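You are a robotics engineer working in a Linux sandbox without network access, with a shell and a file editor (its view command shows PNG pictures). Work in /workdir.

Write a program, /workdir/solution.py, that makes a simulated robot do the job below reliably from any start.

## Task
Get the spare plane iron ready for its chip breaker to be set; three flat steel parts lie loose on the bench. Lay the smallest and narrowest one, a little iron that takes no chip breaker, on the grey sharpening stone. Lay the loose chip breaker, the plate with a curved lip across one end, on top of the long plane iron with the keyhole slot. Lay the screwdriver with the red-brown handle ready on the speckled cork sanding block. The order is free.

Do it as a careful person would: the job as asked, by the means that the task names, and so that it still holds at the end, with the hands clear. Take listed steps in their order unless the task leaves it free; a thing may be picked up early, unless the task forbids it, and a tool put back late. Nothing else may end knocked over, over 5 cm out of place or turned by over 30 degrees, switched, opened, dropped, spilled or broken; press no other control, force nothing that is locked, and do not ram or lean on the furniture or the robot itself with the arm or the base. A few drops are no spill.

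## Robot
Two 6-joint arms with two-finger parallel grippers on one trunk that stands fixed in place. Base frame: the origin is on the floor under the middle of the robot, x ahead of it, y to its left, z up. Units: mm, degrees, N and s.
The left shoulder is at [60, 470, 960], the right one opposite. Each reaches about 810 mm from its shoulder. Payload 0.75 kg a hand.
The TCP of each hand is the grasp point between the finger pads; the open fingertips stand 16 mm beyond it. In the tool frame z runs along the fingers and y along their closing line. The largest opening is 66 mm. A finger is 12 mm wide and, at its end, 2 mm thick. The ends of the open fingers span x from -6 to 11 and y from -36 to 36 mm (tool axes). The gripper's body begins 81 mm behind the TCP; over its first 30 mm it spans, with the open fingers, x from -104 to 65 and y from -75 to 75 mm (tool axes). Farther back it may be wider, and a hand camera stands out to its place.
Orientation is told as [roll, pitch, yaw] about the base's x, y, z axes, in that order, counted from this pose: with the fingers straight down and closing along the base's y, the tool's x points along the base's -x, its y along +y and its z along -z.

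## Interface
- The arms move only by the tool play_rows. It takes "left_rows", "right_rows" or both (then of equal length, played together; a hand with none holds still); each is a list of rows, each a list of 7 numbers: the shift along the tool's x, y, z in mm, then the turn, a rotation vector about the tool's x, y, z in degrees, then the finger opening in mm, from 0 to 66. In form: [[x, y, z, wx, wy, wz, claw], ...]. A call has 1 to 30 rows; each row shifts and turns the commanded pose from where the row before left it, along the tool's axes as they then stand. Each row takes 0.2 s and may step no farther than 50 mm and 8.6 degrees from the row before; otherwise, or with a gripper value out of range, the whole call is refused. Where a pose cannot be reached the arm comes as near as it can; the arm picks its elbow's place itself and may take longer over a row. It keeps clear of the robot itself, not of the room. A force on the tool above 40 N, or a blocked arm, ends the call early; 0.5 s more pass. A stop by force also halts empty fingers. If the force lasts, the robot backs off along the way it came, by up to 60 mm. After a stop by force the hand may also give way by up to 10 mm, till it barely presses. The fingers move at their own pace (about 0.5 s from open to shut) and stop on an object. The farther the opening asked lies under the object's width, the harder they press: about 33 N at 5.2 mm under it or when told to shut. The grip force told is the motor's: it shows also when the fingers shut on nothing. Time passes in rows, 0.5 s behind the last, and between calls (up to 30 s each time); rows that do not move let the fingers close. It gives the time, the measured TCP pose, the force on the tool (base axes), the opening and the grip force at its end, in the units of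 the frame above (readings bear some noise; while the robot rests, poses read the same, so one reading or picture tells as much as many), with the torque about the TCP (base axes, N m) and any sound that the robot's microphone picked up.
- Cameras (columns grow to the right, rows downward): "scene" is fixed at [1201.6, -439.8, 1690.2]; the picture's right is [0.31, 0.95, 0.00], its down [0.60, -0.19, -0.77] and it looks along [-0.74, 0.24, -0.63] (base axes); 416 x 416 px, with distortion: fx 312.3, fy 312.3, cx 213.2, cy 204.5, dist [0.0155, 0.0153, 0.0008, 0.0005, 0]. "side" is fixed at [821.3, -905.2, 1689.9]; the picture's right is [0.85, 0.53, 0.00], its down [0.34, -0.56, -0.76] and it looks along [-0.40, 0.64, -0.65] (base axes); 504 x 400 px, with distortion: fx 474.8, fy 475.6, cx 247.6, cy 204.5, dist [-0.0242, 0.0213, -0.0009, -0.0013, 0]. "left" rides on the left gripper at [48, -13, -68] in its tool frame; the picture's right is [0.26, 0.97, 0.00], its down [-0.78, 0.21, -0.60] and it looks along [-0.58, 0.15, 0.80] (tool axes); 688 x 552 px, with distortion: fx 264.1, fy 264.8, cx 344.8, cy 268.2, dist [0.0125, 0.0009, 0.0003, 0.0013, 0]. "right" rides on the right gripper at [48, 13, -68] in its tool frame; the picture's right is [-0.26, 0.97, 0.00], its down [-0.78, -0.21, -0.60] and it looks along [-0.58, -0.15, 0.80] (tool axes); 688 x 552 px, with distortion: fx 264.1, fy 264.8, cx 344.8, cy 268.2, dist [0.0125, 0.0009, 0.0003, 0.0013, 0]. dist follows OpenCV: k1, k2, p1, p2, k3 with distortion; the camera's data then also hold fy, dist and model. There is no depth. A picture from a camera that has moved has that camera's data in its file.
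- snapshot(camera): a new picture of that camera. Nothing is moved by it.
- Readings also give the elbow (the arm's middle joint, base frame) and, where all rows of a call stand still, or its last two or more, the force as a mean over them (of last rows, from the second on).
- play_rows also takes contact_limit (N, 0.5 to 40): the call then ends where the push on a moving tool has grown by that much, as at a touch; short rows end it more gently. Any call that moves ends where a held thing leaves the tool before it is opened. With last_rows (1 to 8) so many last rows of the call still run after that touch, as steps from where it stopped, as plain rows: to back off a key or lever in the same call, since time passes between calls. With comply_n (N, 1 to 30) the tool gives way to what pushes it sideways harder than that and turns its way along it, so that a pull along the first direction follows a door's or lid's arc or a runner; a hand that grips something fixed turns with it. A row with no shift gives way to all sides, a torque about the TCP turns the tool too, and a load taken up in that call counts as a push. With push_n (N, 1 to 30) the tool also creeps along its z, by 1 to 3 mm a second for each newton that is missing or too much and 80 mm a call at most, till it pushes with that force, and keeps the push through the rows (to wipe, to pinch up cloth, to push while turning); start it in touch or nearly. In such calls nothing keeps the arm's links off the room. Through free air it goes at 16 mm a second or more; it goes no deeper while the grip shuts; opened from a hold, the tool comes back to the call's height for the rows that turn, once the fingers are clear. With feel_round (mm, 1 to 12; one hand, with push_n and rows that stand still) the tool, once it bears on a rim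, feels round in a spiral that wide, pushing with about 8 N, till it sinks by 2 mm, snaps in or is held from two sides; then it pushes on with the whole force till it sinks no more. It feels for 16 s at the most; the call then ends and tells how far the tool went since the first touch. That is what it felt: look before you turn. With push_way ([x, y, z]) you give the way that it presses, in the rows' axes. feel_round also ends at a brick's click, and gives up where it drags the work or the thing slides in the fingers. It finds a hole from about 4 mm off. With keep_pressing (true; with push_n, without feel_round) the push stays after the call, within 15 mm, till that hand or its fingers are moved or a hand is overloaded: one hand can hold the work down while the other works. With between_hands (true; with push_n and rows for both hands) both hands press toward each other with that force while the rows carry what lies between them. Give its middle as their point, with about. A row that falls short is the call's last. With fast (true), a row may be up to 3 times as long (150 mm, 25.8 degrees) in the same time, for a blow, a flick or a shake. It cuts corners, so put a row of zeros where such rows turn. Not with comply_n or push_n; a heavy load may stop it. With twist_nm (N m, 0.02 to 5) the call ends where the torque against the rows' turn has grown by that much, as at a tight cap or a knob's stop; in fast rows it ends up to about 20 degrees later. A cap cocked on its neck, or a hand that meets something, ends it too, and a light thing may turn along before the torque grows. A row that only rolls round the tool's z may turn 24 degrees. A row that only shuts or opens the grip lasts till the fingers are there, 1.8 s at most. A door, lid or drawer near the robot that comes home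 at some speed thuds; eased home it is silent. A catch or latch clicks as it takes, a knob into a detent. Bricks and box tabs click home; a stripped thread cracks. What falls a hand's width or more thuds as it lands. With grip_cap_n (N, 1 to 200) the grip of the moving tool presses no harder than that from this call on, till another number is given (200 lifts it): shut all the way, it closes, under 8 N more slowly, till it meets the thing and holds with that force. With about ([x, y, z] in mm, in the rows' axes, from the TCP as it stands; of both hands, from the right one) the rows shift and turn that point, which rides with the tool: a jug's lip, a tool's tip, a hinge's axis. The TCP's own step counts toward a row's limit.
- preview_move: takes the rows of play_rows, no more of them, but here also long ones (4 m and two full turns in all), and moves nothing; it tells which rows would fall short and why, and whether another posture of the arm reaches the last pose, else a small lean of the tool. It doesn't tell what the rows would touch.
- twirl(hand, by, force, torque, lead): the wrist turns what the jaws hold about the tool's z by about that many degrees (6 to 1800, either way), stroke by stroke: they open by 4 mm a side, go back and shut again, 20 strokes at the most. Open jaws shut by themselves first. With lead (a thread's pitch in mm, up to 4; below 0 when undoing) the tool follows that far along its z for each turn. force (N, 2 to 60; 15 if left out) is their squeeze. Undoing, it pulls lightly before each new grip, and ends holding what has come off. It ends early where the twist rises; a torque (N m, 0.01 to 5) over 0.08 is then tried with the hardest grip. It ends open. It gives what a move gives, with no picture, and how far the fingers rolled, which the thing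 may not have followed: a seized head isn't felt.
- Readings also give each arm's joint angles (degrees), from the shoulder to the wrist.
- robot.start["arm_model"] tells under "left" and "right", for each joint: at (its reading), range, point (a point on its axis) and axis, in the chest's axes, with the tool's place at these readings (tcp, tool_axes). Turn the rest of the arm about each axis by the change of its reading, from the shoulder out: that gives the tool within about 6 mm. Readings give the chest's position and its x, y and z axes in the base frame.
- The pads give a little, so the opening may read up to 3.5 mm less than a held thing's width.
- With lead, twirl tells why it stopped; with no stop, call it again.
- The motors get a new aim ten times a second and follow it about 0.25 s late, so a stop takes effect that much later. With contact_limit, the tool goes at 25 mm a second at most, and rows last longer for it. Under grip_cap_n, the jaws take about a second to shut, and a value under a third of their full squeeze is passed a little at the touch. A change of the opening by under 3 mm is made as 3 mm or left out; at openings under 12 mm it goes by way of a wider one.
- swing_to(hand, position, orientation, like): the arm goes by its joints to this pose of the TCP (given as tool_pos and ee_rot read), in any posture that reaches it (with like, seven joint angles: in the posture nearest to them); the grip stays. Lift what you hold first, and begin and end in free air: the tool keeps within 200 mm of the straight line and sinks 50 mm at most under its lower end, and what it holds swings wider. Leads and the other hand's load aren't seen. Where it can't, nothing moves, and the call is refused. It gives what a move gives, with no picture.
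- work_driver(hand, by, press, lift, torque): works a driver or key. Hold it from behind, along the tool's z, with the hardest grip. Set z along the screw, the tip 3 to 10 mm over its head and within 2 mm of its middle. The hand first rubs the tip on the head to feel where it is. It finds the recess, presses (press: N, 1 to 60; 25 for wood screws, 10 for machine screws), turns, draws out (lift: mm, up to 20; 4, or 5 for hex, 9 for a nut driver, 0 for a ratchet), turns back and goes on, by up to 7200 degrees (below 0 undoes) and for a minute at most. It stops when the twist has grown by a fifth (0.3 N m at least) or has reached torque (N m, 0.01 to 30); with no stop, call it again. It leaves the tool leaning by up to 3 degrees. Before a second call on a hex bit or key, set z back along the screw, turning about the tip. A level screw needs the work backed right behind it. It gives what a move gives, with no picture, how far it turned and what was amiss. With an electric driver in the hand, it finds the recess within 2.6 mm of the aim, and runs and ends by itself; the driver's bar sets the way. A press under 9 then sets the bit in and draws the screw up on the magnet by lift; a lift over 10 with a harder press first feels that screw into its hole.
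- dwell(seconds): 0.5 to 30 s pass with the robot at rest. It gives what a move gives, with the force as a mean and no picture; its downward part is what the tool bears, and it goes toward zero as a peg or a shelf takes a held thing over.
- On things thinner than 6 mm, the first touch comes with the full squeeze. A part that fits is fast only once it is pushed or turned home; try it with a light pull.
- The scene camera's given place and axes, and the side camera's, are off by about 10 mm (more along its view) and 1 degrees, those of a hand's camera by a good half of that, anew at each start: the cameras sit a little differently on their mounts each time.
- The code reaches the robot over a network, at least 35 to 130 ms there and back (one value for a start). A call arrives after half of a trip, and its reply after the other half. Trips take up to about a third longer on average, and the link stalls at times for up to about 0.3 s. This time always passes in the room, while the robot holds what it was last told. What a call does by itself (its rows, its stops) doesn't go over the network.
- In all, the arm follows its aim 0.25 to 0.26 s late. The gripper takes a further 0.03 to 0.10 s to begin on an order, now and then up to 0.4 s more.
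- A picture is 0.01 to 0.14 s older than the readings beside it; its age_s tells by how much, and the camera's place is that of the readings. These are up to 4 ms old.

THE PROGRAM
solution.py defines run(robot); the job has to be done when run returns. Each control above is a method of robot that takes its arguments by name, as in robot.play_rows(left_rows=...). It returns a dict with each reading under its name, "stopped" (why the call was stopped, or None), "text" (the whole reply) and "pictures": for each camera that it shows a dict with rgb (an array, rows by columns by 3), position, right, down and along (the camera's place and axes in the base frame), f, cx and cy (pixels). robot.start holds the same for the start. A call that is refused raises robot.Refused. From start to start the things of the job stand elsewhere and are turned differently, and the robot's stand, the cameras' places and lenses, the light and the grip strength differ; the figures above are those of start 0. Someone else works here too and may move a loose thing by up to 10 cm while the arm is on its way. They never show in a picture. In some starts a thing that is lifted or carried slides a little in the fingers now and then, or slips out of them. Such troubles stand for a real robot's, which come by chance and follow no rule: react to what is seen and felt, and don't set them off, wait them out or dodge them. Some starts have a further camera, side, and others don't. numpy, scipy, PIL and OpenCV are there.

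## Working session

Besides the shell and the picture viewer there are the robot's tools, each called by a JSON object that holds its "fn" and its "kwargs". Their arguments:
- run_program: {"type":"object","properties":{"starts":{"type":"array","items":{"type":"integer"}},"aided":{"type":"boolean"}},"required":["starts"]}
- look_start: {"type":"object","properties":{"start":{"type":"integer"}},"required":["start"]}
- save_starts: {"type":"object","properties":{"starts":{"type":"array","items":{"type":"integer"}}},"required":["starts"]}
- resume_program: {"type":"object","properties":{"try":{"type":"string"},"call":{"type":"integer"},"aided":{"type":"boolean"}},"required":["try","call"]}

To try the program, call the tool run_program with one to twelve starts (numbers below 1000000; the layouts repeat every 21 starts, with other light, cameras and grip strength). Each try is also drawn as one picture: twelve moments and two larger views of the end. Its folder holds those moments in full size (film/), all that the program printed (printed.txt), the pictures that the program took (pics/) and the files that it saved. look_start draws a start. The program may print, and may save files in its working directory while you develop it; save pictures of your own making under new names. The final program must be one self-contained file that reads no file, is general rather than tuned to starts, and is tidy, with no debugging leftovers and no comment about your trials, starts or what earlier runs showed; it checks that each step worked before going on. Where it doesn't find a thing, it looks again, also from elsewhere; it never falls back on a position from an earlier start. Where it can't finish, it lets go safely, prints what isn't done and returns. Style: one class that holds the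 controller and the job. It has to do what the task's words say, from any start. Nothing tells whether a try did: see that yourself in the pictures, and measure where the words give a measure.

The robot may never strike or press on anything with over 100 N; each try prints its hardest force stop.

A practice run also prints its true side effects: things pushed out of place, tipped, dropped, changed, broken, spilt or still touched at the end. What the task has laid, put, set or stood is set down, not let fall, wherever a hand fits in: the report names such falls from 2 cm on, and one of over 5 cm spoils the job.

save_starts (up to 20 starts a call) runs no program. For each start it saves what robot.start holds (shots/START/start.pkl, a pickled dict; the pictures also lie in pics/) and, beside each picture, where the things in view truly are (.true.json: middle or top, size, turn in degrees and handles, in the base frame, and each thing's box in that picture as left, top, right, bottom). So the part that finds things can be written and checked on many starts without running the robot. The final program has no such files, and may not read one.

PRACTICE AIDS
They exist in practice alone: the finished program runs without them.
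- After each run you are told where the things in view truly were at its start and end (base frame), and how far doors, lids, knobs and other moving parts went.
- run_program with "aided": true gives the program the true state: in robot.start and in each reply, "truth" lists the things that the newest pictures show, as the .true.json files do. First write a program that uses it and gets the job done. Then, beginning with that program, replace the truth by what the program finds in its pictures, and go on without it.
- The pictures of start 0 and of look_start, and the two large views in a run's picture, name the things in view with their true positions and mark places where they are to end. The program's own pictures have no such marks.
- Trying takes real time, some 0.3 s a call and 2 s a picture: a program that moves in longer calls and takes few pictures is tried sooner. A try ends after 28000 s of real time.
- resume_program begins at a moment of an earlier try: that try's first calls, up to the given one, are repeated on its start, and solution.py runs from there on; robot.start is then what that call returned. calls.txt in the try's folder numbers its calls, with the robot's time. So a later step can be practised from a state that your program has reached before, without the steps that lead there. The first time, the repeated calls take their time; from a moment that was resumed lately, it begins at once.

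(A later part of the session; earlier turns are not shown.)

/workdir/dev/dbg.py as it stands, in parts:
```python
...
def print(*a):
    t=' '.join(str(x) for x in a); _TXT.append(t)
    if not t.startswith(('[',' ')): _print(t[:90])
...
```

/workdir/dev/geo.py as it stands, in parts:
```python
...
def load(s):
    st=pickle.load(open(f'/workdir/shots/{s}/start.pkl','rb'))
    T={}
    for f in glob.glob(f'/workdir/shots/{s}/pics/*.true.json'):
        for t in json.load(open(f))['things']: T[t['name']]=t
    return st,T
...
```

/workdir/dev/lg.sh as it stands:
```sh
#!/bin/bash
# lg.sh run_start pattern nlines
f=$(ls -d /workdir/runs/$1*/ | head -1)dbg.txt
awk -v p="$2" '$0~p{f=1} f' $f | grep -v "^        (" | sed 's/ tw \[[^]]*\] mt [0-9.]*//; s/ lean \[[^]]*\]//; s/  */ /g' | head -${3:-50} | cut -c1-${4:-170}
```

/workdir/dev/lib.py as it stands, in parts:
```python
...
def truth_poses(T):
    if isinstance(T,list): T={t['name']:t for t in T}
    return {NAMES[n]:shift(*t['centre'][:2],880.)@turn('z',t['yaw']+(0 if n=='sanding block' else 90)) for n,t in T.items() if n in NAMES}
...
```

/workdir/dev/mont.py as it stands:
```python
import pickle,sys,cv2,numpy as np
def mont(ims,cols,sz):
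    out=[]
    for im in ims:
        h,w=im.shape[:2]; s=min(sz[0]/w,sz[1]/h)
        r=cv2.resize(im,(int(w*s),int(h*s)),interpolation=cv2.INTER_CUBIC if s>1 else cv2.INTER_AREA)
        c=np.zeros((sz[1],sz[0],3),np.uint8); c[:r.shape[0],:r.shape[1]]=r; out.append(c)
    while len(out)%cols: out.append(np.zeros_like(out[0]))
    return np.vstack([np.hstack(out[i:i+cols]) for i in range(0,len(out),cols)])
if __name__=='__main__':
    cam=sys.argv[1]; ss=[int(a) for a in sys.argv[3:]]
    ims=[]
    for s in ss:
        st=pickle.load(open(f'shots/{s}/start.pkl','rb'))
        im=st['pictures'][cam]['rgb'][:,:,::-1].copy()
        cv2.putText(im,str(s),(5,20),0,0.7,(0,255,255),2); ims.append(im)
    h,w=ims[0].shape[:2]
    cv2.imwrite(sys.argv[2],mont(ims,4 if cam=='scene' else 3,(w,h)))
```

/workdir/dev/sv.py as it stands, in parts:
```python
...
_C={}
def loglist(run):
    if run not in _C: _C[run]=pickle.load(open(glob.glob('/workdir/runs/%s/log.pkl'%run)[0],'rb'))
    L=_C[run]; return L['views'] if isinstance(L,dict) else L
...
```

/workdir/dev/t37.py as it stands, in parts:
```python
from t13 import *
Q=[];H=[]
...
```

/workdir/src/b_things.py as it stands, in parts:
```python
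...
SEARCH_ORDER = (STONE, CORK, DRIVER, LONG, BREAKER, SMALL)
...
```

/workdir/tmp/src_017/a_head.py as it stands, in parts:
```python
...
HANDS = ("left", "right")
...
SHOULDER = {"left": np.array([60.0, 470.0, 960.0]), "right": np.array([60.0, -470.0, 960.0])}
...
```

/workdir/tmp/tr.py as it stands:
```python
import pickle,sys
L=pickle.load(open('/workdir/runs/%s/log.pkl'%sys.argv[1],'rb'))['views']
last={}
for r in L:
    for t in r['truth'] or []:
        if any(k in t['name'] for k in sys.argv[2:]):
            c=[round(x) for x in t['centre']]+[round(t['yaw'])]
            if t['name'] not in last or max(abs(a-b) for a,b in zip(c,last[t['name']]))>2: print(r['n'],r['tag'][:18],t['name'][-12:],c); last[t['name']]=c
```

{"fn": "run_program", "kwargs": {"starts": [74,72,80,63], "aided": true}}

```text
start 74: the program ran to its end; ended at 193 s after 126 calls; force stops 0; side effects: none; picture: runs/020_start74/film.png
truly, at the start (base frame, mm): block plane iron middle [498.0, 40.0, 881.0], turned -135.0 degrees; diamond sharpening stone middle [590.0, -170.0, 893.0], turned 90.0 degrees; spare chip breaker middle [490.0, 173.0, 888.0], turned 0.0 degrees; spare iron middle [554.0, -32.0, 881.0], turned -63.0 degrees; chip breaker screwdriver middle [508.0, 289.0, 890.0], turned 85.0 degrees; sanding block middle [650.0, 177.0, 895.0], turned -121.0 degrees; spare chip breaker screw middle [490.0, 192.0, 883.0], turned to 179.9 degrees (shut 0.0, open 180.0); smoothing plane lateral lever middle [565.0, -415.0, 985.0], turned to 0.0 degrees (shut -24.0, open 24.0); smoothing plane cam lever middle [562.0, -438.0, 988.0], turned to -0.0 degrees (shut 0.0, open 95.0); beeswax block middle [610.0, 450.0, 891.0], turned 70.0 degrees; smoothing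 plane depth wheel middle [560.0, -446.0, 914.0], turned to 60.0 degrees (shut -120.0, open 240.0); smoothing plane iron middle [558.0, -459.0, 950.0], turned -8.0 degrees; smoothing plane middle [557.0, -466.0, 942.0], turned -8.0 degrees; smoothing plane lever cap middle [555.0, -485.0, 939.0], turned -8.0 degrees; smoothing plane chip breaker middle [555.0, -483.0, 932.0], turned -8.0 degrees
truly, at the end (base frame, mm): block plane iron middle [498.0, 40.0, 881.0], turned -135.0 degrees; diamond sharpening stone middle [590.0, -170.0, 893.0], turned 90.0 degrees; spare chip breaker middle [490.0, 173.0, 888.0], turned 0.0 degrees; spare iron middle [554.0, -32.0, 881.0], turned -63.0 degrees; chip breaker screwdriver middle [715.0, 257.0, 890.0], turned 75.0 degrees; sanding block middle [686.0, 92.0, 895.0], turned -121.0 degrees; smoothing plane cam lever middle [562.0, -438.0, 988.0], turned to -0.0 degrees (shut 0.0, open 95.0); smoothing plane iron middle [558.0, -459.0, 950.0], turned -8.0 degrees; smoothing plane lever cap middle [555.0, -485.0, 939.0], turned -8.0 degrees; smoothing plane chip breaker middle [555.0, -483.0, 932.0], turned -8.0 degrees; smoothing plane middle [557.0, -466.0, 942.0], turned -8.0 degrees; smoothing plane depth wheel middle [560.0, -446.0, 914.0], turned to 60.0 degrees (shut -120.0, open 240.0); jack plane cam lever middle [663.0, -415.0, 988.0], turned to -0.0 degrees (shut 0.0, open 95.0); spare chip breaker screw middle [490.0, 192.0, 883.0], turned to 179.9 degrees (shut 0.0, open 180.0); beeswax block middle [610.0, 450.0, 891.0], turned 70.0 degrees; jack plane iron middle [659.0, -435.0, 950.0], turned -9.0 degrees
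truly, parts that move: spare chip breaker screw turns from 0 (shut) to 180 (open) degrees: 179.9 at the start, 179.9 to 179.9 on the way, 179.9 at the end; smoothing plane lateral lever turns from -24 (shut) to 24 (open) degrees: 0 at the start, 0 to 0 on the way, 0 at the end; smoothing plane cam lever turns from 0 (shut) to 95 (open) degrees: -0 at the start, -0 to -0 on the way, -0 at the end; smoothing plane depth wheel turns from -120 (shut) to 240 (open) degrees: 60 at the start, 60 to 60 on the way, 60 at the end; jack plane cam lever turns from 0 (shut) to 95 (open) degrees: -0 at the start, -0 to -0 on the way, -0 at the end; short jack plane cam lever turns from 0 (shut) to 95 (open) degrees: -0 at the start, -0 to -0 on the way, -0 at the end; short jack plane lateral lever turns from -24 (shut) to 24 (open) degrees: 0 at the start, 0 to 0 on the way, 0 at the end; short jack plane depth wheel turns from -120 (shut) to 240 (open) degrees: 60 at the start, 60 to 60 on the way, 60 at the end
transfer failed: DROP
transfer failed: no hand finds a way to move it
transfer failed: the cork block isn't where it was
transfer failed: no hand finds a way to move it
transfer failed: no hand finds a way to move it
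transfer failed: no hand finds a way to move it
transfer failed: no hand finds a way to move it
transfer failed: no hand finds a way to move it
transfer failed: no hand finds a way to move it
transfer failed: no hand finds a way to move it
transfer failed: no hand finds a way to move it
transfer failed: no hand finds a way to move it
transfer failed: no hand finds a way to move it
transfer failed: no hand finds a way to move it
not done: screwdriver

start 72: the program ran to its end; ended at 366 s after 302 calls; force stops 0; side effects: none; picture: runs/020_start72/film.png
truly, at the start (base frame, mm): block plane iron middle [511.0, 39.0, 881.0], turned -117.0 degrees; diamond sharpening stone middle [609.0, -159.0, 893.0], turned -87.0 degrees; spare chip breaker middle [490.0, 173.0, 888.0], turned 0.0 degrees; spare iron middle [554.0, -32.0, 881.0], turned -63.0 degrees; chip breaker screwdriver middle [487.0, 450.0, 890.0], turned 165.0 degrees; sanding block middle [650.0, 238.0, 895.0], turned 17.0 degrees; spare chip breaker screw middle [490.0, 192.0, 883.0], turned to 179.9 degrees (shut 0.0, open 180.0); beeswax block middle [610.0, 450.0, 891.0], turned 70.0 degrees
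truly, at the end (base frame, mm): block plane iron middle [511.0, 39.0, 881.0], turned -117.0 degrees; diamond sharpening stone middle [609.0, -159.0, 893.0], turned -87.0 degrees; spare chip breaker middle [490.0, 173.0, 888.0], turned 0.0 degrees; spare iron middle [554.0, -32.0, 881.0], turned -63.0 degrees; chip breaker screwdriver middle [659.0, 221.0, 920.0], turned 82.0 degrees; sanding block middle [651.0, 222.0, 895.0], turned 23.0 degrees; smoothing plane cam lever middle [562.0, -438.0, 988.0], turned to -0.0 degrees (shut 0.0, open 95.0); smoothing plane iron middle [558.0, -459.0, 950.0], turned -8.0 degrees; smoothing plane lever cap middle [555.0, -485.0, 939.0], turned -8.0 degrees; smoothing plane chip breaker middle [555.0, -483.0, 932.0], turned -8.0 degrees; smoothing plane middle [557.0, -466.0, 942.0], turned -8.0 degrees; smoothing plane depth wheel middle [560.0, -446.0, 914.0], turned to 60.0 degrees (shut -120.0, open 240.0); jack plane cam lever middle [663.0, -415.0, 988.0], turned to -0.0 degrees (shut 0.0, open 95.0); beeswax block middle [610.0, 450.0, 891.0], turned 70.0 degrees; jack plane iron middle [659.0, -435.0, 950.0], turned -9.0 degrees; jack plane lever cap middle [655.0, -461.0, 939.0], turned -9.0 degrees
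truly, parts that move: spare chip breaker screw turns from 0 (shut) to 180 (open) degrees: 179.9 at the start, 179.9 to 179.9 on the way, 179.9 at the end; smoothing plane cam lever turns from 0 (shut) to 95 (open) degrees: -0 at the start, -0 to -0 on the way, -0 at the end; smoothing plane lateral lever turns from -24 (shut) to 24 (open) degrees: 0 at the start, 0 to 0 on the way, 0 at the end; smoothing plane depth wheel turns from -120 (shut) to 240 (open) degrees: 60 at the start, 60 to 60 on the way, 60 at the end; jack plane cam lever turns from 0 (shut) to 95 (open) degrees: -0 at the start, -0 to -0 on the way, -0 at the end; short jack plane lateral lever turns from -24 (shut) to 24 (open) degrees: 0 at the start, 0 to 0 on the way, 0 at the end; short jack plane cam lever turns from 0 (shut) to 95 (open) degrees: -0 at the start, -0 to -0 on the way, -0 at the end; short jack plane depth wheel turns from -120 (shut) to 240 (open) degrees: 60 at the start, 60 to 60 on the way, 60 at the end
transfer failed: DROP
transfer failed: the fingers don't get down beside it
transfer failed: the fingers don't get down beside it
transfer failed: the fingers don't get down beside it
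transfer failed: the fingers don't get down beside it
transfer failed: it isn't where it was
transfer failed: it has moved
transfer failed: DROP
transfer failed: the fingers don't get down beside it
transfer failed: the fingers are not beside it
done

start 80: the program ran to its end; ended at 174 s after 133 calls; force stops 0; side effects: none; picture: runs/020_start80/film.png
truly, at the start (base frame, mm): block plane iron middle [518.0, -10.0, 881.0], turned -128.0 degrees; diamond sharpening stone middle [540.0, -218.0, 893.0], turned 86.0 degrees; spare chip breaker middle [490.0, 123.0, 888.0], turned 0.0 degrees; spare iron middle [554.0, -82.0, 881.0], turned -63.0 degrees; chip breaker screwdriver middle [487.0, 399.0, 890.0], turned 168.0 degrees; sanding block middle [594.0, 121.0, 895.0], turned 128.0 degrees; spare chip breaker screw middle [490.0, 142.0, 883.0], turned to 179.9 degrees (shut 0.0, open 180.0); smoothing plane lever cap middle [555.0, -535.0, 939.0], turned -8.0 degrees; smoothing plane chip breaker middle [555.0, -533.0, 932.0], turned -8.0 degrees; smoothing plane iron middle [558.0, -509.0, 950.0], turned -8.0 degrees; smoothing plane cam lever middle [562.0, -488.0, 988.0], turned to -0.0 degrees (shut 0.0, open 95.0); poplar batten middle [599.0, -636.0, 884.0], turned -7.0 degrees; smoothing plane middle [557.0, -516.0, 942.0], turned -8.0 degrees; smoothing plane depth wheel middle [560.0, -496.0, 914.0], turned to 60.0 degrees (shut -120.0, open 240.0); smoothing plane lateral lever middle [565.0, -465.0, 985.0], turned to 0.0 degrees (shut -24.0, open 24.0); jack plane lever cap middle [655.0, -511.0, 939.0], turned -9.0 degrees
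truly, at the end (base frame, mm): block plane iron middle [518.0, -10.0, 881.0], turned -128.0 degrees; diamond sharpening stone middle [540.0, -218.0, 893.0], turned 86.0 degrees; spare chip breaker middle [489.0, 124.0, 888.0], turned 1.0 degrees; spare iron middle [554.0, -82.0, 881.0], turned -63.0 degrees; chip breaker screwdriver middle [627.0, 114.0, 920.0], turned 37.0 degrees; sanding block middle [611.0, 132.0, 895.0], turned 118.0 degrees; smoothing plane lateral lever middle [565.0, -465.0, 985.0], turned to 0.0 degrees (shut -24.0, open 24.0); smoothing plane cam lever middle [562.0, -488.0, 988.0], turned to -0.0 degrees (shut 0.0, open 95.0); smoothing plane iron middle [558.0, -509.0, 950.0], turned -8.0 degrees; smoothing plane lever cap middle [555.0, -535.0, 939.0], turned -8.0 degrees; smoothing plane middle [557.0, -516.0, 942.0], turned -8.0 degrees; smoothing plane depth wheel middle [560.0, -496.0, 914.0], turned to 60.0 degrees (shut -120.0, open 240.0); smoothing plane chip breaker middle [555.0, -533.0, 932.0], turned -8.0 degrees; jack plane cam lever middle [663.0, -465.0, 988.0], turned to -0.0 degrees (shut 0.0, open 95.0); beeswax block middle [610.0, 400.0, 891.0], turned 70.0 degrees; jack plane lateral lever middle [666.0, -442.0, 986.0], turned to 0.0 degrees (shut -24.0, open 24.0)
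truly, parts that move: spare chip breaker screw turns from 0 (shut) to 180 (open) degrees: 179.9 at the start, 179.9 to 180 on the way, 179.9 at the end; smoothing plane cam lever turns from 0 (shut) to 95 (open) degrees: -0 at the start, -0 to -0 on the way, -0 at the end; smoothing plane depth wheel turns from -120 (shut) to 240 (open) degrees: 60 at the start, 60 to 60 on the way, 60 at the end; smoothing plane lateral lever turns from -24 (shut) to 24 (open) degrees: 0 at the start, 0 to 0 on the way, 0 at the end; jack plane cam lever turns from 0 (shut) to 95 (open) degrees: -0 at the start, -0 to -0 on the way, -0 at the end; jack plane lateral lever turns from -24 (shut) to 24 (open) degrees: 0 at the start, 0 to 0 on the way, 0 at the end; short jack plane cam lever turns from 0 (shut) to 95 (open) degrees: -0 at the start, -0 to -0 on the way, -0 at the end; short jack plane lateral lever turns from -24 (shut) to 24 (open) degrees: 0 at the start, 0 to 0 on the way, 0 at the end
transfer failed: DROP
transfer failed: DROP
done

start 63: the program ran to its end; ended at 198 s after 128 calls; force stops 0; side effects: none; picture: runs/020_start63/film.png
truly, at the start (base frame, mm): block plane iron middle [514.0, -26.0, 881.0], turned -71.0 degrees; diamond sharpening stone middle [540.0, -220.0, 893.0], turned 90.0 degrees; spare chip breaker middle [440.0, 123.0, 888.0], turned 0.0 degrees; spare iron middle [504.0, -82.0, 883.0], turned -63.0 degrees; chip breaker screwdriver middle [651.0, 264.0, 890.0], turned 88.0 degrees; sanding block middle [538.0, 89.0, 895.0], turned -171.0 degrees; spare chip breaker screw middle [440.0, 142.0, 883.0], turned to 179.9 degrees (shut 0.0, open 180.0); beeswax block middle [560.0, 400.0, 891.0], turned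 70.0 degrees; smoothing plane lateral lever middle [515.0, -465.0, 985.0], turned to 0.0 degrees (shut -24.0, open 24.0)
truly, at the end (base frame, mm): block plane iron middle [514.0, -26.0, 881.0], turned -71.0 degrees; diamond sharpening stone middle [540.0, -220.0, 893.0], turned 90.0 degrees; spare chip breaker middle [440.0, 123.0, 888.0], turned 0.0 degrees; spare iron middle [504.0, -82.0, 883.0], turned -63.0 degrees; chip breaker screwdriver middle [567.0, 146.0, 890.0], turned 99.0 degrees; sanding block middle [538.0, 89.0, 895.0], turned -171.0 degrees; smoothing plane lateral lever middle [515.0, -465.0, 985.0], turned to 0.0 degrees (shut -24.0, open 24.0); smoothing plane cam lever middle [512.0, -488.0, 988.0], turned to -0.0 degrees (shut 0.0, open 95.0); smoothing plane iron middle [508.0, -509.0, 950.0], turned -8.0 degrees; smoothing plane lever cap middle [505.0, -535.0, 939.0], turned -8.0 degrees; smoothing plane middle [507.0, -516.0, 942.0], turned -8.0 degrees; smoothing plane depth wheel middle [510.0, -496.0, 914.0], turned to 60.0 degrees (shut -120.0, open 240.0); smoothing plane chip breaker middle [505.0, -533.0, 932.0], turned -8.0 degrees; jack plane cam lever middle [613.0, -465.0, 988.0], turned to -0.0 degrees (shut 0.0, open 95.0); jack plane lateral lever middle [616.0, -442.0, 986.0], turned to 0.0 degrees (shut -24.0, open 24.0); beeswax block middle [560.0, 400.0, 891.0], turned 70.0 degrees
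truly, parts that move: spare chip breaker screw turns from 0 (shut) to 180 (open) degrees: 179.9 at the start, 179.9 to 179.9 on the way, 179.9 at the end; smoothing plane lateral lever turns from -24 (shut) to 24 (open) degrees: 0 at the start, 0 to 0 on the way, 0 at the end; smoothing plane cam lever turns from 0 (shut) to 95 (open) degrees: -0 at the start, -0 to -0 on the way, -0 at the end; jack plane cam lever turns from 0 (shut) to 95 (open) degrees: -0 at the start, -0 to -0 on the way, -0 at the end; jack plane lateral lever turns from -24 (shut) to 24 (open) degrees: 0 at the start, 0 to 0 on the way, 0 at the end; smoothing plane depth wheel turns from -120 (shut) to 240 (open) degrees: 60 at the start, 60 to 60 on the way, 60 at the end; jack plane depth wheel turns from -120 (shut) to 240 (open) degrees: 60 at the start, 60 to 60 on the way, 60 at the end; short jack plane cam lever turns from 0 (shut) to 95 (open) degrees: -0 at the start, -0 to -0 on the way, -0 at the end
transfer failed: DROP
transfer failed: it has moved
transfer failed: it has moved
transfer failed: it has moved
transfer failed: it has moved
transfer failed: it has moved
transfer failed: it has moved
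transfer failed: it isn't where it was
transfer failed: it has moved
transfer failed: it has moved
transfer failed: it has moved
transfer failed: it has moved
transfer failed: it isn't where it was
not done: screwdriver
```

```bash
cd /workdir; dev/lg.sh 020_start63 "DROP" 90 150
```

```text
[ 36 53.8] DROP screwdriver l tip [535.9 139.4 918.8] dir 10 F [ 2.9 -1.6 6. ] w 29.2
transfer failed: DROP
[ 38 56.5] == recover 
[ 39 57.8] == survey 
[ 41 60.4] see l tip [ 377.8 198.3 1147.8] dir -18 F [-1.2 0.8 -8.9] w 66.1
 cork bloc q0.99 at [534.6 88.1 880.1 9. ] d [ 3.1 -3.1 -1.6 -0.2]
 screwdriv q1.00 at [ 568.2 142.6 877.2 -170.4] d [-3.6 1.8 -2.8 0.4]
 chip brea q1.00 at [438.3 121. 880.7 90.3] d [ 1.1 -1.5 1.8 0. ]
 long iron q0.89 at [504.4 -85.9 879.8 28.1] d [ 1.3 -2.7 -1.7 0.4]
 plan drag 3.8 left [619.9 137.1 880.2] [585.8 197.3 883. ] -30.00000000000003 29.999999999999993
[ 41 60.4] == inspect screwdriver
[ 43 65.8] see l tip [593.9 152. 945.7] dir -30 F [ 1.9 -2. 5.1] w 66.1
 cork bloc q0.88 at [536. 86.9 878.6 9. ] d [ 1.2 -1.4 -1.6 0. ]
 screwdriv q0.91 at [ 568.4 141.1 877.4 -170.9] d [ 0.1 1.5 0.2 -0.4]
[ 47 71.3] settle [ 0.1 1.5 -0.1] -> [-0.9 -0.3 0.4] [-0.1 0.5 0.1] 3
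[ 48 71.3] see l tip [619.2 135. 908.3] dir -30 F [10.5 -7.3 -3.7] w 0.0
 cork bloc q0.87 at [535.9 86.1 878.6 9.2] d [-0.3 -0.8 0. 0.2]
transfer failed: it has moved
[ 48 71.3] == recover 
[ 49 73.8] == survey 
 plan drag 3.8 left [620.1 135.2 880.8] [586.3 195.6 883. ] -30.00000000000003 29.999999999999993
[ 49 73.8] == inspect screwdriver
[ 51 77.4] see l tip [594. 148.6 945.2] dir -30 F [ 24. -13.4 2.5] w 65.5
 cork bloc q0.89 at [535.9 86.4 879.2 8.8] d [ 0.1 0.3 0.6 -0.4]
 screwdriv q0.90 at [ 568.7 141.8 877.7 -171.3] d [-0.4 -0.7 -0.1 -0.5]
[ 56 84.0] settle [ 0.5 -0.6 -0.7] -> [ 0.2 0.1 -0.6] [0. 0. 0.1] 4
[ 57 84.0] see l tip [620.5 135.5 907.5] dir -31 F [ 24.3 -14.9 1.8] w 0.0
 cork bloc q0.87 at [536.1 86.3 878.8 9.1] d [ 0.2 -0.1 -0.3 0.4]
transfer failed: it has moved
[ 57 84.0] == recover 
[ 58 86.5] == survey 
 plan drag 3.8 left [620.4 135.4 881. ] [587.1 196.1 883. ] -30.00000000000003 29.999999999999993
[ 58 86.5] == inspect screwdriver
[ 60 90.2] see l tip [594. 149.7 945.4] dir -30 F [ 24. -13.9 3.4] w 66.1
 cork bloc q0.84 at [536.1 86.4 879.5 8.7] d [ 0.1 0.1 0.6 -0.4]
 screwdriv q0.91 at [ 568.5 141. 878.3 -170.8] d [0.4 0.6 0.3 0.5]
[ 62 93.7] settle [-0.4 -1. -1.5] -> [-0.1 0.4 0. ] [-0.1 0.2 -0.1] 1
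[ 63 93.7] see l tip [620.1 135.6 908.5] dir -29 F [-3.2 2.4 -7.9] w 0.0
 cork bloc q0.86 at [535.9 86.3 879.3 9. ] d [-0.3 -0.1 -0.2 0.3]
transfer failed: it has moved
[ 63 93.7] == recover 
[ 64 96.1] == survey 
 plan drag 3.9 left [620.2 135.1 881.4] [586.5 195.6 883. ] -30.00000000000003 29.999999999999993
[ 64 96.1] == inspect screwdriver
[ 66 99.4] see l tip [592.7 148.2 945.7] dir -30 F [ 24.5 -14. 3. ] w 65.5
 cork bloc q0.88 at [536.4 86.1 879.4 8.9] d [ 0.4 -0.3 0.2 -0.1]
 screwdriv q0.91 at [ 569.1 141. 878.2 -170.8] d [-0.6 0.1 -0.3 0. ]
[ 67 101.9] settle [ 0.7 -0.7 0.3] -> [ 0.7 -0.7 0.3] [ 0. -0.1 0.2] 0
[ 68 101.9] see l tip [621.5 134.5 908.6] dir -30 F [ 3.8 -2. 6. ] w 0.0
 cork bloc q0.87 at [536.1 85.9 879.5 9.3] d [-0.3 -0.2 0.1 0.4]
transfer failed: it has moved
[ 68 101.9] == recover 
[ 69 104.2] == survey 
 plan drag 3.9 left [620.8 135.1 881.3] [587.1 195.5 883. ] -30.00000000000003 29.999999999999993
[ 69 104.2] == inspect screwdriver
[ 71 107.6] see l tip [594.1 147.8 946.6] dir -30 F [ 25.3 -14.6 2.2] w 66.1
 cork bloc q0.89 at [536.1 85.9 879.8 8.9] d [ 0. 0. 0.3 -0.4]
 screwdriv q0.90 at [ 569.5 141.1 877.8 -171.2] d [-0.4 -0.1 -0.4 -0.3]
[ 72 110.2] settle [ 0.1 -0.4 -0.6] -> [ 0.1 -0.4 -0.6] [0.1 0.2 0.1] 0
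[ 73 110.2] see l tip [621.2 134.6 907.4] dir -30 F [ 3.4 -2.5 6.7] w 0.0
 cork bloc q0.87 at [536.2 85.9 879.6 9.2] d [ 0.1 0.1 -0.2 0.3]
transfer failed: it has moved
[ 73 110.2] == recover 
[ 74 112.8] == survey 
 plan drag 3.9 left [621.1 135. 880.9] [587.7 195.6 883. ] -30.00000000000003 29.999999999999993
[ 74 112.8] == inspect screwdriver
[ 76 116.5] see l tip [595.1 149.7 944.4] dir -30 F [ 25.4 -14.8 2.7] w 65.5
 cork bloc q0.85 at [536.1 86.3 880.1 8.8] d [-0. 0.4 0.5 -0.4]
 screwdriv q0.91 at [ 569.6 141.5 877.8 -171.3] d [-0.1 -0.3 -0.1 -0.1]
[ 81 122.9] settle [ 0.4 -1.9 -0.1] -> [ 1.6 -2. 6.1] [0.1 0.1 0.3] 4
[ 82 122.9] see l tip [622.8 133.3 914. ] dir -30 F [-9.5 5.4 -7.1] w 0.0
 cork bloc q0.87 at [536.3 85.9 879.5 9. ] d [ 0.2 -0.5 -0.6 0.2]
transfer failed: it has moved
[ 82 122.9] == recover 
[ 83 125.2] == survey 
 plan drag 3.9 left [621.2 135.2 880.9] [588. 195.9 883. ] -30.00000000000003 29.999999999999993
[ 83 125.2] == inspect screwdriver
[ 85 129.1] see l tip [597.8 150. 944.4] dir -30 F [ 23.2 -14.1 0.3] w 66.1
 cork bloc q0.87 at [536.3 86.3 880.1 8.8] d [ 0. 0.4 0.5 -0.2]
transfer failed: it isn't where it was
[ 85 129.1] == recover 
[ 86 133.1] == survey 
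[ 88 135.9] see l tip [ 378.9 199.1 1150. ] dir -18 F [-1.4 2.4 -9.5] w 66.1
 cork bloc q1.00 at [536. 86.1 879.1 9.1] d [-0.3 -0.2 -1. 0.3]
 screwdriv q0.96 at [ 569. 141.1 875.4 -170.7] d [ 0.7 0.3 -2.5 0.6]
 chip brea q1.00 at [437.5 120.1 883.1 90.4] d [0.7 0.7 0.6 0.1]
 long iron q0.90 at [504.2 -88.2 881. 27.9] d [-0.5 -0.6 -1.8 -0.2]
 plan drag 3.9 left [620.7 135.3 878.4] [586.8 195.7 883. ] -30.00000000000003 29.999999999999993
[ 88 135.9] == inspect screwdriver
[ 90 141.3] see l tip [596. 149.6 944.2] dir -30 F [ 3.4 -2.2 6.3] w 66.1
```

```bash
cd /workdir; dev/lg.sh 020_start74 "DROP" 50 150; python tmp/tr.py 020_start74 screwdriver sanding
```

```text
[ 32 46.1] DROP screwdriver l tip [689.6 235.4 919.6] dir -34 F [-8. 2.5 -9.3] w 30.4
transfer failed: DROP
[ 34 48.4] == recover 
[ 35 49.6] == survey 
[ 37 52.8] see l tip [ 381. 200.1 1147.9] dir -18 F [ -1.4 2.1 -10.7] w 65.9
 cork bloc q1.00 at [651. 175.6 878.5 58.9] d [-1.3 0.2 -0.5 0.8]
 screwdriv q0.90 at [726.7 217.4 879.1 148.1] d [ 1.4 -13.9 -8.6 0.1]
 chip brea q1.00 at [490. 172.9 880.1 89.4] d [ 0.6 2. 1. -0. ]
 little ir q0.95 at [495.2 42.1 884.8 -45.2] d [-0.1 -0.2 -0. -0.1]
 long iron q0.85 at [552.2 -32.1 881.7 26.4] d [-3.9 0.6 1.5 1.1]
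 plan drag 83.6 left [684.6 214.2 887.1] [666.1 345.4 888. ] -14.999999999999996 40.00000000000001
[ 37 52.8] == inspect screwdriver
[ 39 59.5] see l tip [648. 225.5 949. ] dir -15 F [ 2.9 -1.7 5. ] w 65.9
 cork bloc q0.91 at [651.9 174.6 877.8 58.8] d [-0.4 -1.3 -0.7 -0.1]
 screwdriv q0.79 at [727.6 218. 878.5 146.9] d [-0.4 -0.9 -0.7 -1.1]
[ 43 65.3] settle [ 1.8 2.1 -1.3] -> [0.6 0. 0.5] [-0.1 0.3 -0.2] 3
[ 44 65.3] see l tip [685.8 215.8 914.4] dir -16 F [ 23.1 -10.4 1.3] w 0.0
 cork bloc q0.89 at [650.4 174.4 878.8 58.9] d [-0.9 1.2 1. 0.1]
 screwdriv q0.80 at [729.4 221. 877.2 148.3] d [ 0. -3.5 -1.2 1.3]
[ 49 71.1] settle [ 1. 2. -2.5] -> [-0.5 0.7 1.7] [-0.2 0.6 -0.2] 4
[ 50 71.1] see l tip [686.7 218.4 914.2] dir -14 F [-5.8 2.8 -8.8] w 0.0
 cork bloc q0.88 at [650.6 173. 879. 58.7] d [-1.1 -1. 0.2 -0.1]
 screwdriv q0.85 at [729.1 221.2 874.1 147.4] d [ 0.4 0. -3.1 -0.9]
[ 53 74.9] settle [ 0.8 1.2 -1. ] -> [ 1.2 -0.4 0.4] [-0.2 -0. 0.6] 2
[ 54 74.9] see l tip [688.1 218.1 909.6] dir -17 F [ 5.6 -1.2 8.1] w 0.0
 cork bloc q0.89 at [649.2 173.2 879.8 58.7] d [-0.5 1.4 0.8 -0.1]
 screwdriv q0.88 at [730.6 222.2 873.3 147.2] d [-0.7 -1.6 -0.9 -0.1]
[ 58 87.8] == survey 
[ 60 91.2] see l tip [ 378.8 200.6 1145.2] dir -18 F [-16.1 15.7 -17.2] w 65.5
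 cork bloc q1.00 at [645.3 174.1 878. 59.1] d [-1.3 3.8 -1.8 0.5]
 chip brea q1.00 at [488.5 172.8 881.2 89.4] d [-0. 0.1 0.2 -0.1]
 little ir q0.94 at [493.8 42.4 886.2 -45.2] d [-0.4 0.1 0.1 -0. ]
 long iron q0.85 at [551. -31.9 882.8 26.6] d [-0. 0.3 -0.3 0.1]
[ 63 99.2] see r tip [ 379.3 -200.1 1146.8] dir 18 F [-14. -12.2 -13.8] w 66.1
 sharpenin q1.00 at [ 582.3 -168.9 883.2 -0.5] d [ 2.5 1.2 -3.8 -0.1]
 long iron q0.89 at [550.6 -31.2 882. 26.7] d [ 0. 0.8 -0.8 0.1]
[ 66 105.0] see l tip [ 280.9 290.7 1141.6] dir -5 F [ -8.9 8.6 -12.5] w 65.5
 cork bloc q1.00 at [645.4 173.7 878.3 59. ] d [-0.4 -0.4 0.4 -0.1]
 screwdriv q0.91 at [733.3 234.2 871.2 108.7] d [-82.4 88.6 -8.8 -38.5]
 chip brea q1.00 at [487.4 173.2 881.9 89.5] d [0.3 1.1 0.7 0.1]
 plan screwdriver inf left [ 0. 5. -10.] None
transfer failed: no hand finds a way to move it
[ 66 105.0] == recover 
[ 67 106.7] == survey 
 plan drag 12.2 left [742.3 285.7 879.2] [629.8 288.2 888. ] -14.999999999999996 40.00000000000001
[ 67 106.7] == inspect screwdriver
[ 69 113.5] see l tip [702.7 295.4 932.6] dir -15 F [-17.8 3.5 -0.4] w 65.5
 screwdriv q0.88 at [734.3 235. 866.4 110.6] d [ 0.4 -1.1 -4.8 1.9]
[ 74 120.4] settle [-0.1 -0.8 -3.2] -> [ 1.6 -1.4 1.5] [-0.1 0.5 -0.2] 4
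[ 75 120.4] see l tip [743.1 285.3 902.9] dir -13 F [-8.8 2.7 -6.7] w 0.0
4 survey   screwdriver [508, 289, 890, 85]
4 survey  anding block [650, 177, 895, -121]
30 aim   screwdriver [597, 272, 963, 109]
37 survey   screwdriver [723, 220, 890, 58]
60 survey   screwdriver [718, 236, 890, 18]
60 survey  anding block [644, 175, 895, -121]
86 survey   screwdriver [709, 255, 890, 75]
88 inspect screwdrive anding block [677, 111, 895, -120]
91 grasp screwdriver anding block [686, 92, 895, -121]
103 aim   screwdriver [652, 270, 940, 107]
105 aim   screwdriver [631, 209, 941, 107]
107 aim   screwdriver [593, 289, 961, 107]
114 survey   screwdriver [715, 257, 890, 75]
```

```bash
cd /workdir/dev; python sv.py 020_start63 43 48 85 020_start74 69 103 114; cd ..; dev/lg.sh 020_start74 "^. 86 " 80 150 | grep -v "^ [cls][hoi]"
```

```text
[ 86 139.6] see l tip [ 379.5 199.2 1145.3] dir -18 F [-15.7 14.5 -18.1] w 66.1
 screwdriv q1.00 at [712.9 255.3 878. 165.8] d [-11.6 -87. -30.3 52.5]
 plan screwdriver 12.5 left [180. 35. 10.] None
[ 86 139.6] == inspect screwdriver
[ 88 143.7] see l tip [641.4 275.9 946.2] dir -14 F [-5.7 2.9 1.6] w 66.1
 screwdriv q0.93 at [708.3 253.3 880.7 165.7] d [ 4. 3. 2.6 -0. ]
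 plan screwdriver 10.7 left [180. 35. 10.] None
[ 88 143.7] == grasp screwdriver
 room [ 1.3 10. ]
[ 90 147.3] settle [0.1 0.3 0.1] -> [0.1 0.3 0.1] [ 0.1 0.3 -0.1] 0
[ 91 147.3] see l tip [670.7 267.7 924.7] dir -14 F [ 5.6 -3. 6.8] w 41.9
 screwdriv q0.91 at [707.7 253.6 881.2 165.8] d [ 0.6 -0.1 0.5 0. ]
 room [ 1.5 10. ]
[ 96 153.3] settle [ 0.5 -0.1 0.7] -> [-0.6 -0. 0.1] [0.1 0.3 0.1] 4
[ 97 153.3] see l tip [669.3 267.5 899.3] dir -14 F [17.1 -6.6 -3.6] w 41.9
 screwdriv q0.89 at [707.9 253.7 881.6 165.7] d [-0.2 -0.1 0.4 -0.1]
[ 99 155.3] see l tip [669.5 266.7 884.1] dir -14 F [ 5.1 -0.8 5.8] w 41.9
 screwdriv q0.89 at [708.7 253.6 881.2 165.6] d [-0.8 -0.1 -0.3 -0.1]
[100 156.7] fingers 0.0 l tip [670.2 266.2 883.8] dir -15 F [-5.9 1.6 2.6] w 30.2
[101 156.7] held q0.88 [ 1. 0.6 0.4 0. -0.7 -0.8] tip in part [40.2 0. 1.9] l tip [670.2 266.2 883.8] dir -15 F [-5.9 1.6 2.6] w 30.2
[101 156.7] == aim 
[103 159.9] held q0.84 [ 0.8 0.2 0.3 0. -0.6 -0.4] tip in part [39.4 0.1 1.1] l tip [611.7 256.7 935.3] dir 20 F [-2.2 2.7 -9. ] w 30.2
[103 159.9] see l tip [611.7 256.7 935.3] dir 20 F [-2.2 2.7 -9. ] w 30.2
[105 161.8] held q0.86 [-0.8 -0.2 0.7 0. 1.4 0.3] tip in part [40.2 0. 1.4] l tip [591.4 195.4 935.6] dir 20 F [-20.5 16.8 -4.2] w 30.2
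[105 161.8] see l tip [591.4 195.4 935.6] dir 20 F [-20.5 16.8 -4.2] w 30.2
[107 163.9] held q0.91 [ 3.1 0.9 -1.2 0.2 -3.2 -1.2] tip in part [37.1 -0.1 0.6] l tip [553.1 276. 955.4] dir 20 F [ 17. -12.6 -0.2] w 30.2
[107 163.9] see l tip [553.1 276. 955.4] dir 20 F [ 17. -12.6 -0.2] w 30.2
transfer failed: the cork block isn't where it was
[107 163.9] == recover 
[107 163.9] == set_down 
[108 167.6] settle [-0.6 1.5 0.5] -> [-0.6 1.5 0.5] [-0.2 0.2 0. ] 0
 room [10. 10.]
[110 170.2] fingers 45.0 l tip [674.3 264.4 882.1] dir -12 F [0.7 0.2 6.1] w 44.8
[112 173.5] == survey 
[114 176.7] see l tip [ 379.9 200.5 1147.9] dir -18 F [-15.8 16.1 -18.4] w 66.1
 screwdriv q1.00 at [712.8 255.7 882.1 166.3] d [-2.3 -1.1 -1.8 0.5]
 plan screwdriver inf left [ 0. 5. -10.] None
transfer failed: no hand finds a way to move it
[114 176.7] == recover 
[115 178.5] == survey 
 plan screwdriver inf left [ 0. 5. -10.] None
transfer failed: no hand finds a way to move it
[115 178.5] == recover 
[116 179.7] == survey 
 plan screwdriver inf left [ 0. 5. -10.] None
transfer failed: no hand finds a way to move it
[116 179.7] == recover 
[117 180.9] == survey 
 plan screwdriver inf left [ 0. 5. -10.] None
transfer failed: no hand finds a way to move it
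[117 180.9] == recover 
[118 182.1] == survey 
 plan screwdriver inf left [ 0. 5. -10.] None
transfer failed: no hand finds a way to move it
[118 182.1] == recover 
[119 183.3] == survey 
 plan screwdriver inf left [ 0. 5. -10.] None
transfer failed: no hand finds a way to move it
[119 183.3] == recover 
[120 184.5] == survey 
 plan screwdriver inf left [ 0. 5. -10.] None
transfer failed: no hand finds a way to move it
[120 184.5] == recover 
[121 185.7] == survey 
 plan screwdriver inf left [ 0. 5. -10.] None
transfer failed: no hand finds a way to move it
[121 185.7] == recover 
[122 186.9] == survey 
 plan screwdriver inf left [ 0. 5. -10.] None
transfer failed: no hand finds a way to move it
[122 186.9] == recover 
[123 188.2] == survey 
```

View /workdir/tmp/m1.png

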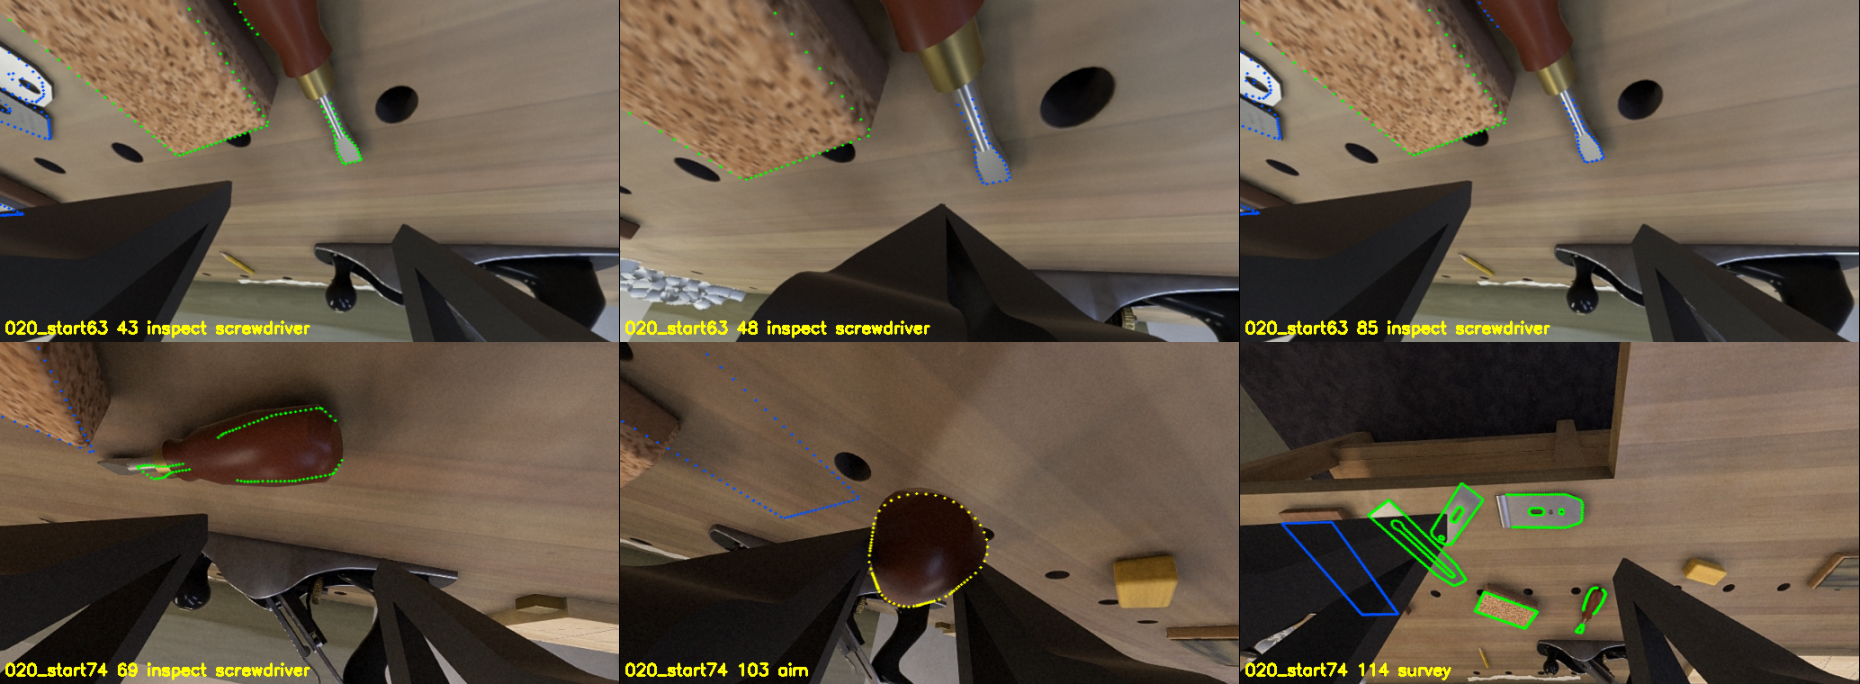

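```bash
cd /workdir; cat tmp/tr.py; cat dev/tplan.py; cat dev/lib.py | head -60; cat > dev/t41.py <<'E'
from t13 import *
N=['block plane iron','spare iron','spare chip breaker','diamond sharpening stone','sanding block','chip breaker screwdriver']
for f in sorted(glob.glob('/workdir/runs/0*_start*/log.pkl')):
    run=f.split('/')[3]
    try: L=loglist(run)
    except Exception as e: continue
    first={};last={}
    for r in L:
        for t in r.get('truth') or []:
            if t['name'] in ('spare iron','diamond sharpening stone','sanding block'):
                first.setdefault(t['name'],np.array(t['centre'])); last[t['name']]=np.array(t['centre'])
    for n in first:
        if np.linalg.norm(first[n]-last[n])>25:
            d=lambda p:min(np.linalg.norm((p-SHOULDER[h])[:2]) for h in HANDS)
            print(run,n,first[n][:2],last[n][:2],'%.0f -> %.0f'%(d(first[n]),d(last[n])))
    _C.clear()
E
cd dev; sed -i 's/^from t13 import \*/from t13 import *\nfrom sv import _C/' t41.py; python t41.py
```

```text
import pickle,sys
L=pickle.load(open('/workdir/runs/%s/log.pkl'%sys.argv[1],'rb'))['views']
last={}
for r in L:
    for t in r['truth'] or []:
        if any(k in t['name'] for k in sys.argv[2:]):
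            c=[round(x) for x in t['centre']]+[round(t['yaw'])]
            if t['name'] not in last or max(abs(a-b) for a,b in zip(c,last[t['name']]))>2: print(r['n'],r['tag'][:18],t['name'][-12:],c); last[t['name']]=c
from lib import *
for s in range(21):
    P=truth_poses(load(s)[1]); out=f'{s:2d}'; t0=time.time()
    bench=np.vstack([apply(p,outline(n))[:,:2] for n,p in P.items() if n in(LONG,BREAKER,CORK)]+[p[None,:2,3] for n,p in P.items() if n!=DRIVER])
    for part in JOBS:
        out+=' | '
        for k in range(3):
            c,h,o,spot=plan(part,P,bench); G=grip_pose(part,*o); ob=np.vstack([apply(p,BULK[n]) for n,p in P.items() if n!=part])
            e=inverse(h,P[part]@G)[2]; g=free_gaps(P[part]@G,GRIP_WIDTH[part]/2,ob).min()
            if spot is None:
                i=plan_goal(h,part,G[None],P[JOBS[part]],np.zeros((1,3)))[1][0]; P[part]=P[JOBS[part]]@GOALS[part][0][i]
            else: P[part]=spot
            out+=f'{h[0]} c{c:.1f} t{o[1]:.0f} o{o[2]:.0f} g{min(g,99):.0f} e{e:.0f}>{inverse(h,P[part]@G)[2]:.0f} '
            if spot is None: out+=f'[{GOALS[part][1][i]:.1f}]'; break
            out+=f'@{spot[0,3]:.0f},{spot[1,3]:.0f},{heading(spot):.0f} '
    print(out,f'{time.time()-t0:.0f}s',flush=True)
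import sys,glob,time; sys.path.insert(0,'/workdir/dev')
from geo import load,N,snaps,local
import pickle
for f in sorted(glob.glob('/workdir/src/[a-e]_*.py')): exec(compile(open(f).read(),f,'exec'))
np.set_printoptions(precision=2,suppress=True,linewidth=200)
NAMES=dict(zip(N,[SMALL,LONG,BREAKER,STONE,CORK,DRIVER]))
def truth_poses(T):
    if isinstance(T,list): T={t['name']:t for t in T}
    return {NAMES[n]:shift(*t['centre'][:2],880.)@turn('z',t['yaw']+(0 if n=='sanding block' else 90)) for n,t in T.items() if n in NAMES}
from mont import mont
def tool_of(r,h):
    p=shift(*r[h+'_tool_pos']); p[:3,:3]=Rotation.from_euler('xyz',r[h+'_ee_rot'],degrees=True).as_matrix(); return p@FINGERS_DOWN
def views_of(f):
    L=pickle.load(open(f,'rb')); st=L['start']; given={};true={};out=[]
    for v in L['views']:
        h=v['hand']
        if h not in given:
            given[h]=np.linalg.inv(tool_of(st,h))@camera_pose(st['pictures'][h]); C=[calibrate_mount(u['pic'],given[h],u['w']) for u in L['views'] if u['hand']==h and u['w']>40][:6]
            true[h],q=max(C,key=lambda c:c[1]); v['cal']=(step_between(given[h],true[h]),[(round(float(c[1]),2),round(float(np.linalg.norm(apply(true[h]@np.linalg.inv(c[0]),TIP)-TIP)),1)) for c in C])
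        tool=camera_pose(v['pic'])@np.linalg.inv(given[h]); w=make_view(v['pic'],tool@true[h]); w.update({k:x for k,x in v.items() if k!='tool'},tool=tool)
        for hull in finger_hulls(v['w']): hide(w,apply(tool,hull),3)
        out.append(w)
    return out
def overlay(v,items,mask=True):
    im=v['rgb'][:,:,::-1].copy()
    if mask: im[cv2.morphologyEx(v['free'],cv2.MORPH_GRADIENT,np.ones((2,2)))>0]=(255,0,255)
    for name,pose,ok in items:
        P=next(edges_seen(name,(np.linalg.inv(pose)@v['camera'])[:3,3]))[0]
        for i,p in enumerate(project(v,apply(pose,P))):
            if abs(p).max()<2000: cv2.circle(im,(int(p[0]*4),int(p[1]*4)),4,(0,255,0) if ok is None or ok[min(i,len(ok)-1)] else (0,0,255),-1,cv2.LINE_AA,2)
    return imTraceback (most recent call last):
  File "/workdir/dev/t41.py", line 10, in <module>
    for t in r.get('truth') or []:
             ^^^^^
AttributeError: 'tuple' object has no attribute 'get'
```

```bash
cd /workdir/dev; sed -i "s/    for r in L:/    for r in [r for r in L if isinstance(r,dict)]:/" t41.py; python t41.py; cat > t42.py <<'E'
from lib import *
d=lambda p:min(np.linalg.norm((p[:3,3]-SHOULDER[h])[:2]) for h in HANDS)
for n in SEARCH_ORDER: print(n,sorted(int(d(truth_poses(load(s)[1])[n])) for s in range(21)))
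E
python t42.py
```

```text
sharpening stone [497, 499, 501, 517, 520, 520, 520, 520, 523, 525, 541, 541, 541, 542, 547, 552, 583, 592, 609, 609, 630]
cork block [534, 548, 576, 583, 591, 609, 611, 616, 625, 633, 634, 637, 647, 654, 655, 655, 658, 663, 671, 676, 694]
screwdriver [312, 355, 370, 374, 394, 395, 403, 410, 412, 416, 426, 427, 427, 429, 432, 452, 483, 490, 521, 559, 625]
long iron [558, 558, 558, 558, 558, 558, 589, 589, 589, 589, 589, 589, 589, 589, 589, 598, 623, 623, 628, 660, 660]
chip breaker [443, 482, 482, 514, 514, 514, 514, 514, 514, 514, 514, 522, 522, 549, 549, 549, 549, 549, 549, 552, 585]
little iron [543, 544, 557, 559, 565, 568, 575, 595, 607, 613, 615, 621, 623, 629, 630, 632, 635, 635, 649, 652, 685]Traceback (most recent call last):
  File "/workdir/dev/t41.py", line 11, in <module>
    if t['name'] in ('spare iron','diamond sharpening stone','sanding block'):
       ~^^^^^^^^
TypeError: string indices must be integers, not 'str'
```

```bash
cd /workdir/dev; sed -i "s/for t in r.get('truth') or \[\]:/for t in (r['truth'] if isinstance(r.get('truth'),list) else []):/" t41.py; python t41.py
```

```text
009_start0 sanding block [538.  89.] [513. 224.] 611 -> 515
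009_start12 sanding block [679. 155.] [704. 191.] 695 -> 702
010_start0 spare iron [504. -82.] [ 480. -100.] 590 -> 560
010_start8 spare iron [454. -32.] [565. -31.] 589 -> 669
012_start26 diamond sharpening stone [ 518. -266.] [ 575. -282.] 501 -> 548
016_start41 spare iron [504. -32.] [489.  -6.] 624 -> 632
018_start74 sanding block [650. 177.] [699. 144.] 659 -> 717
020_start74 sanding block [650. 177.] [686.  92.] 659 -> 731
```

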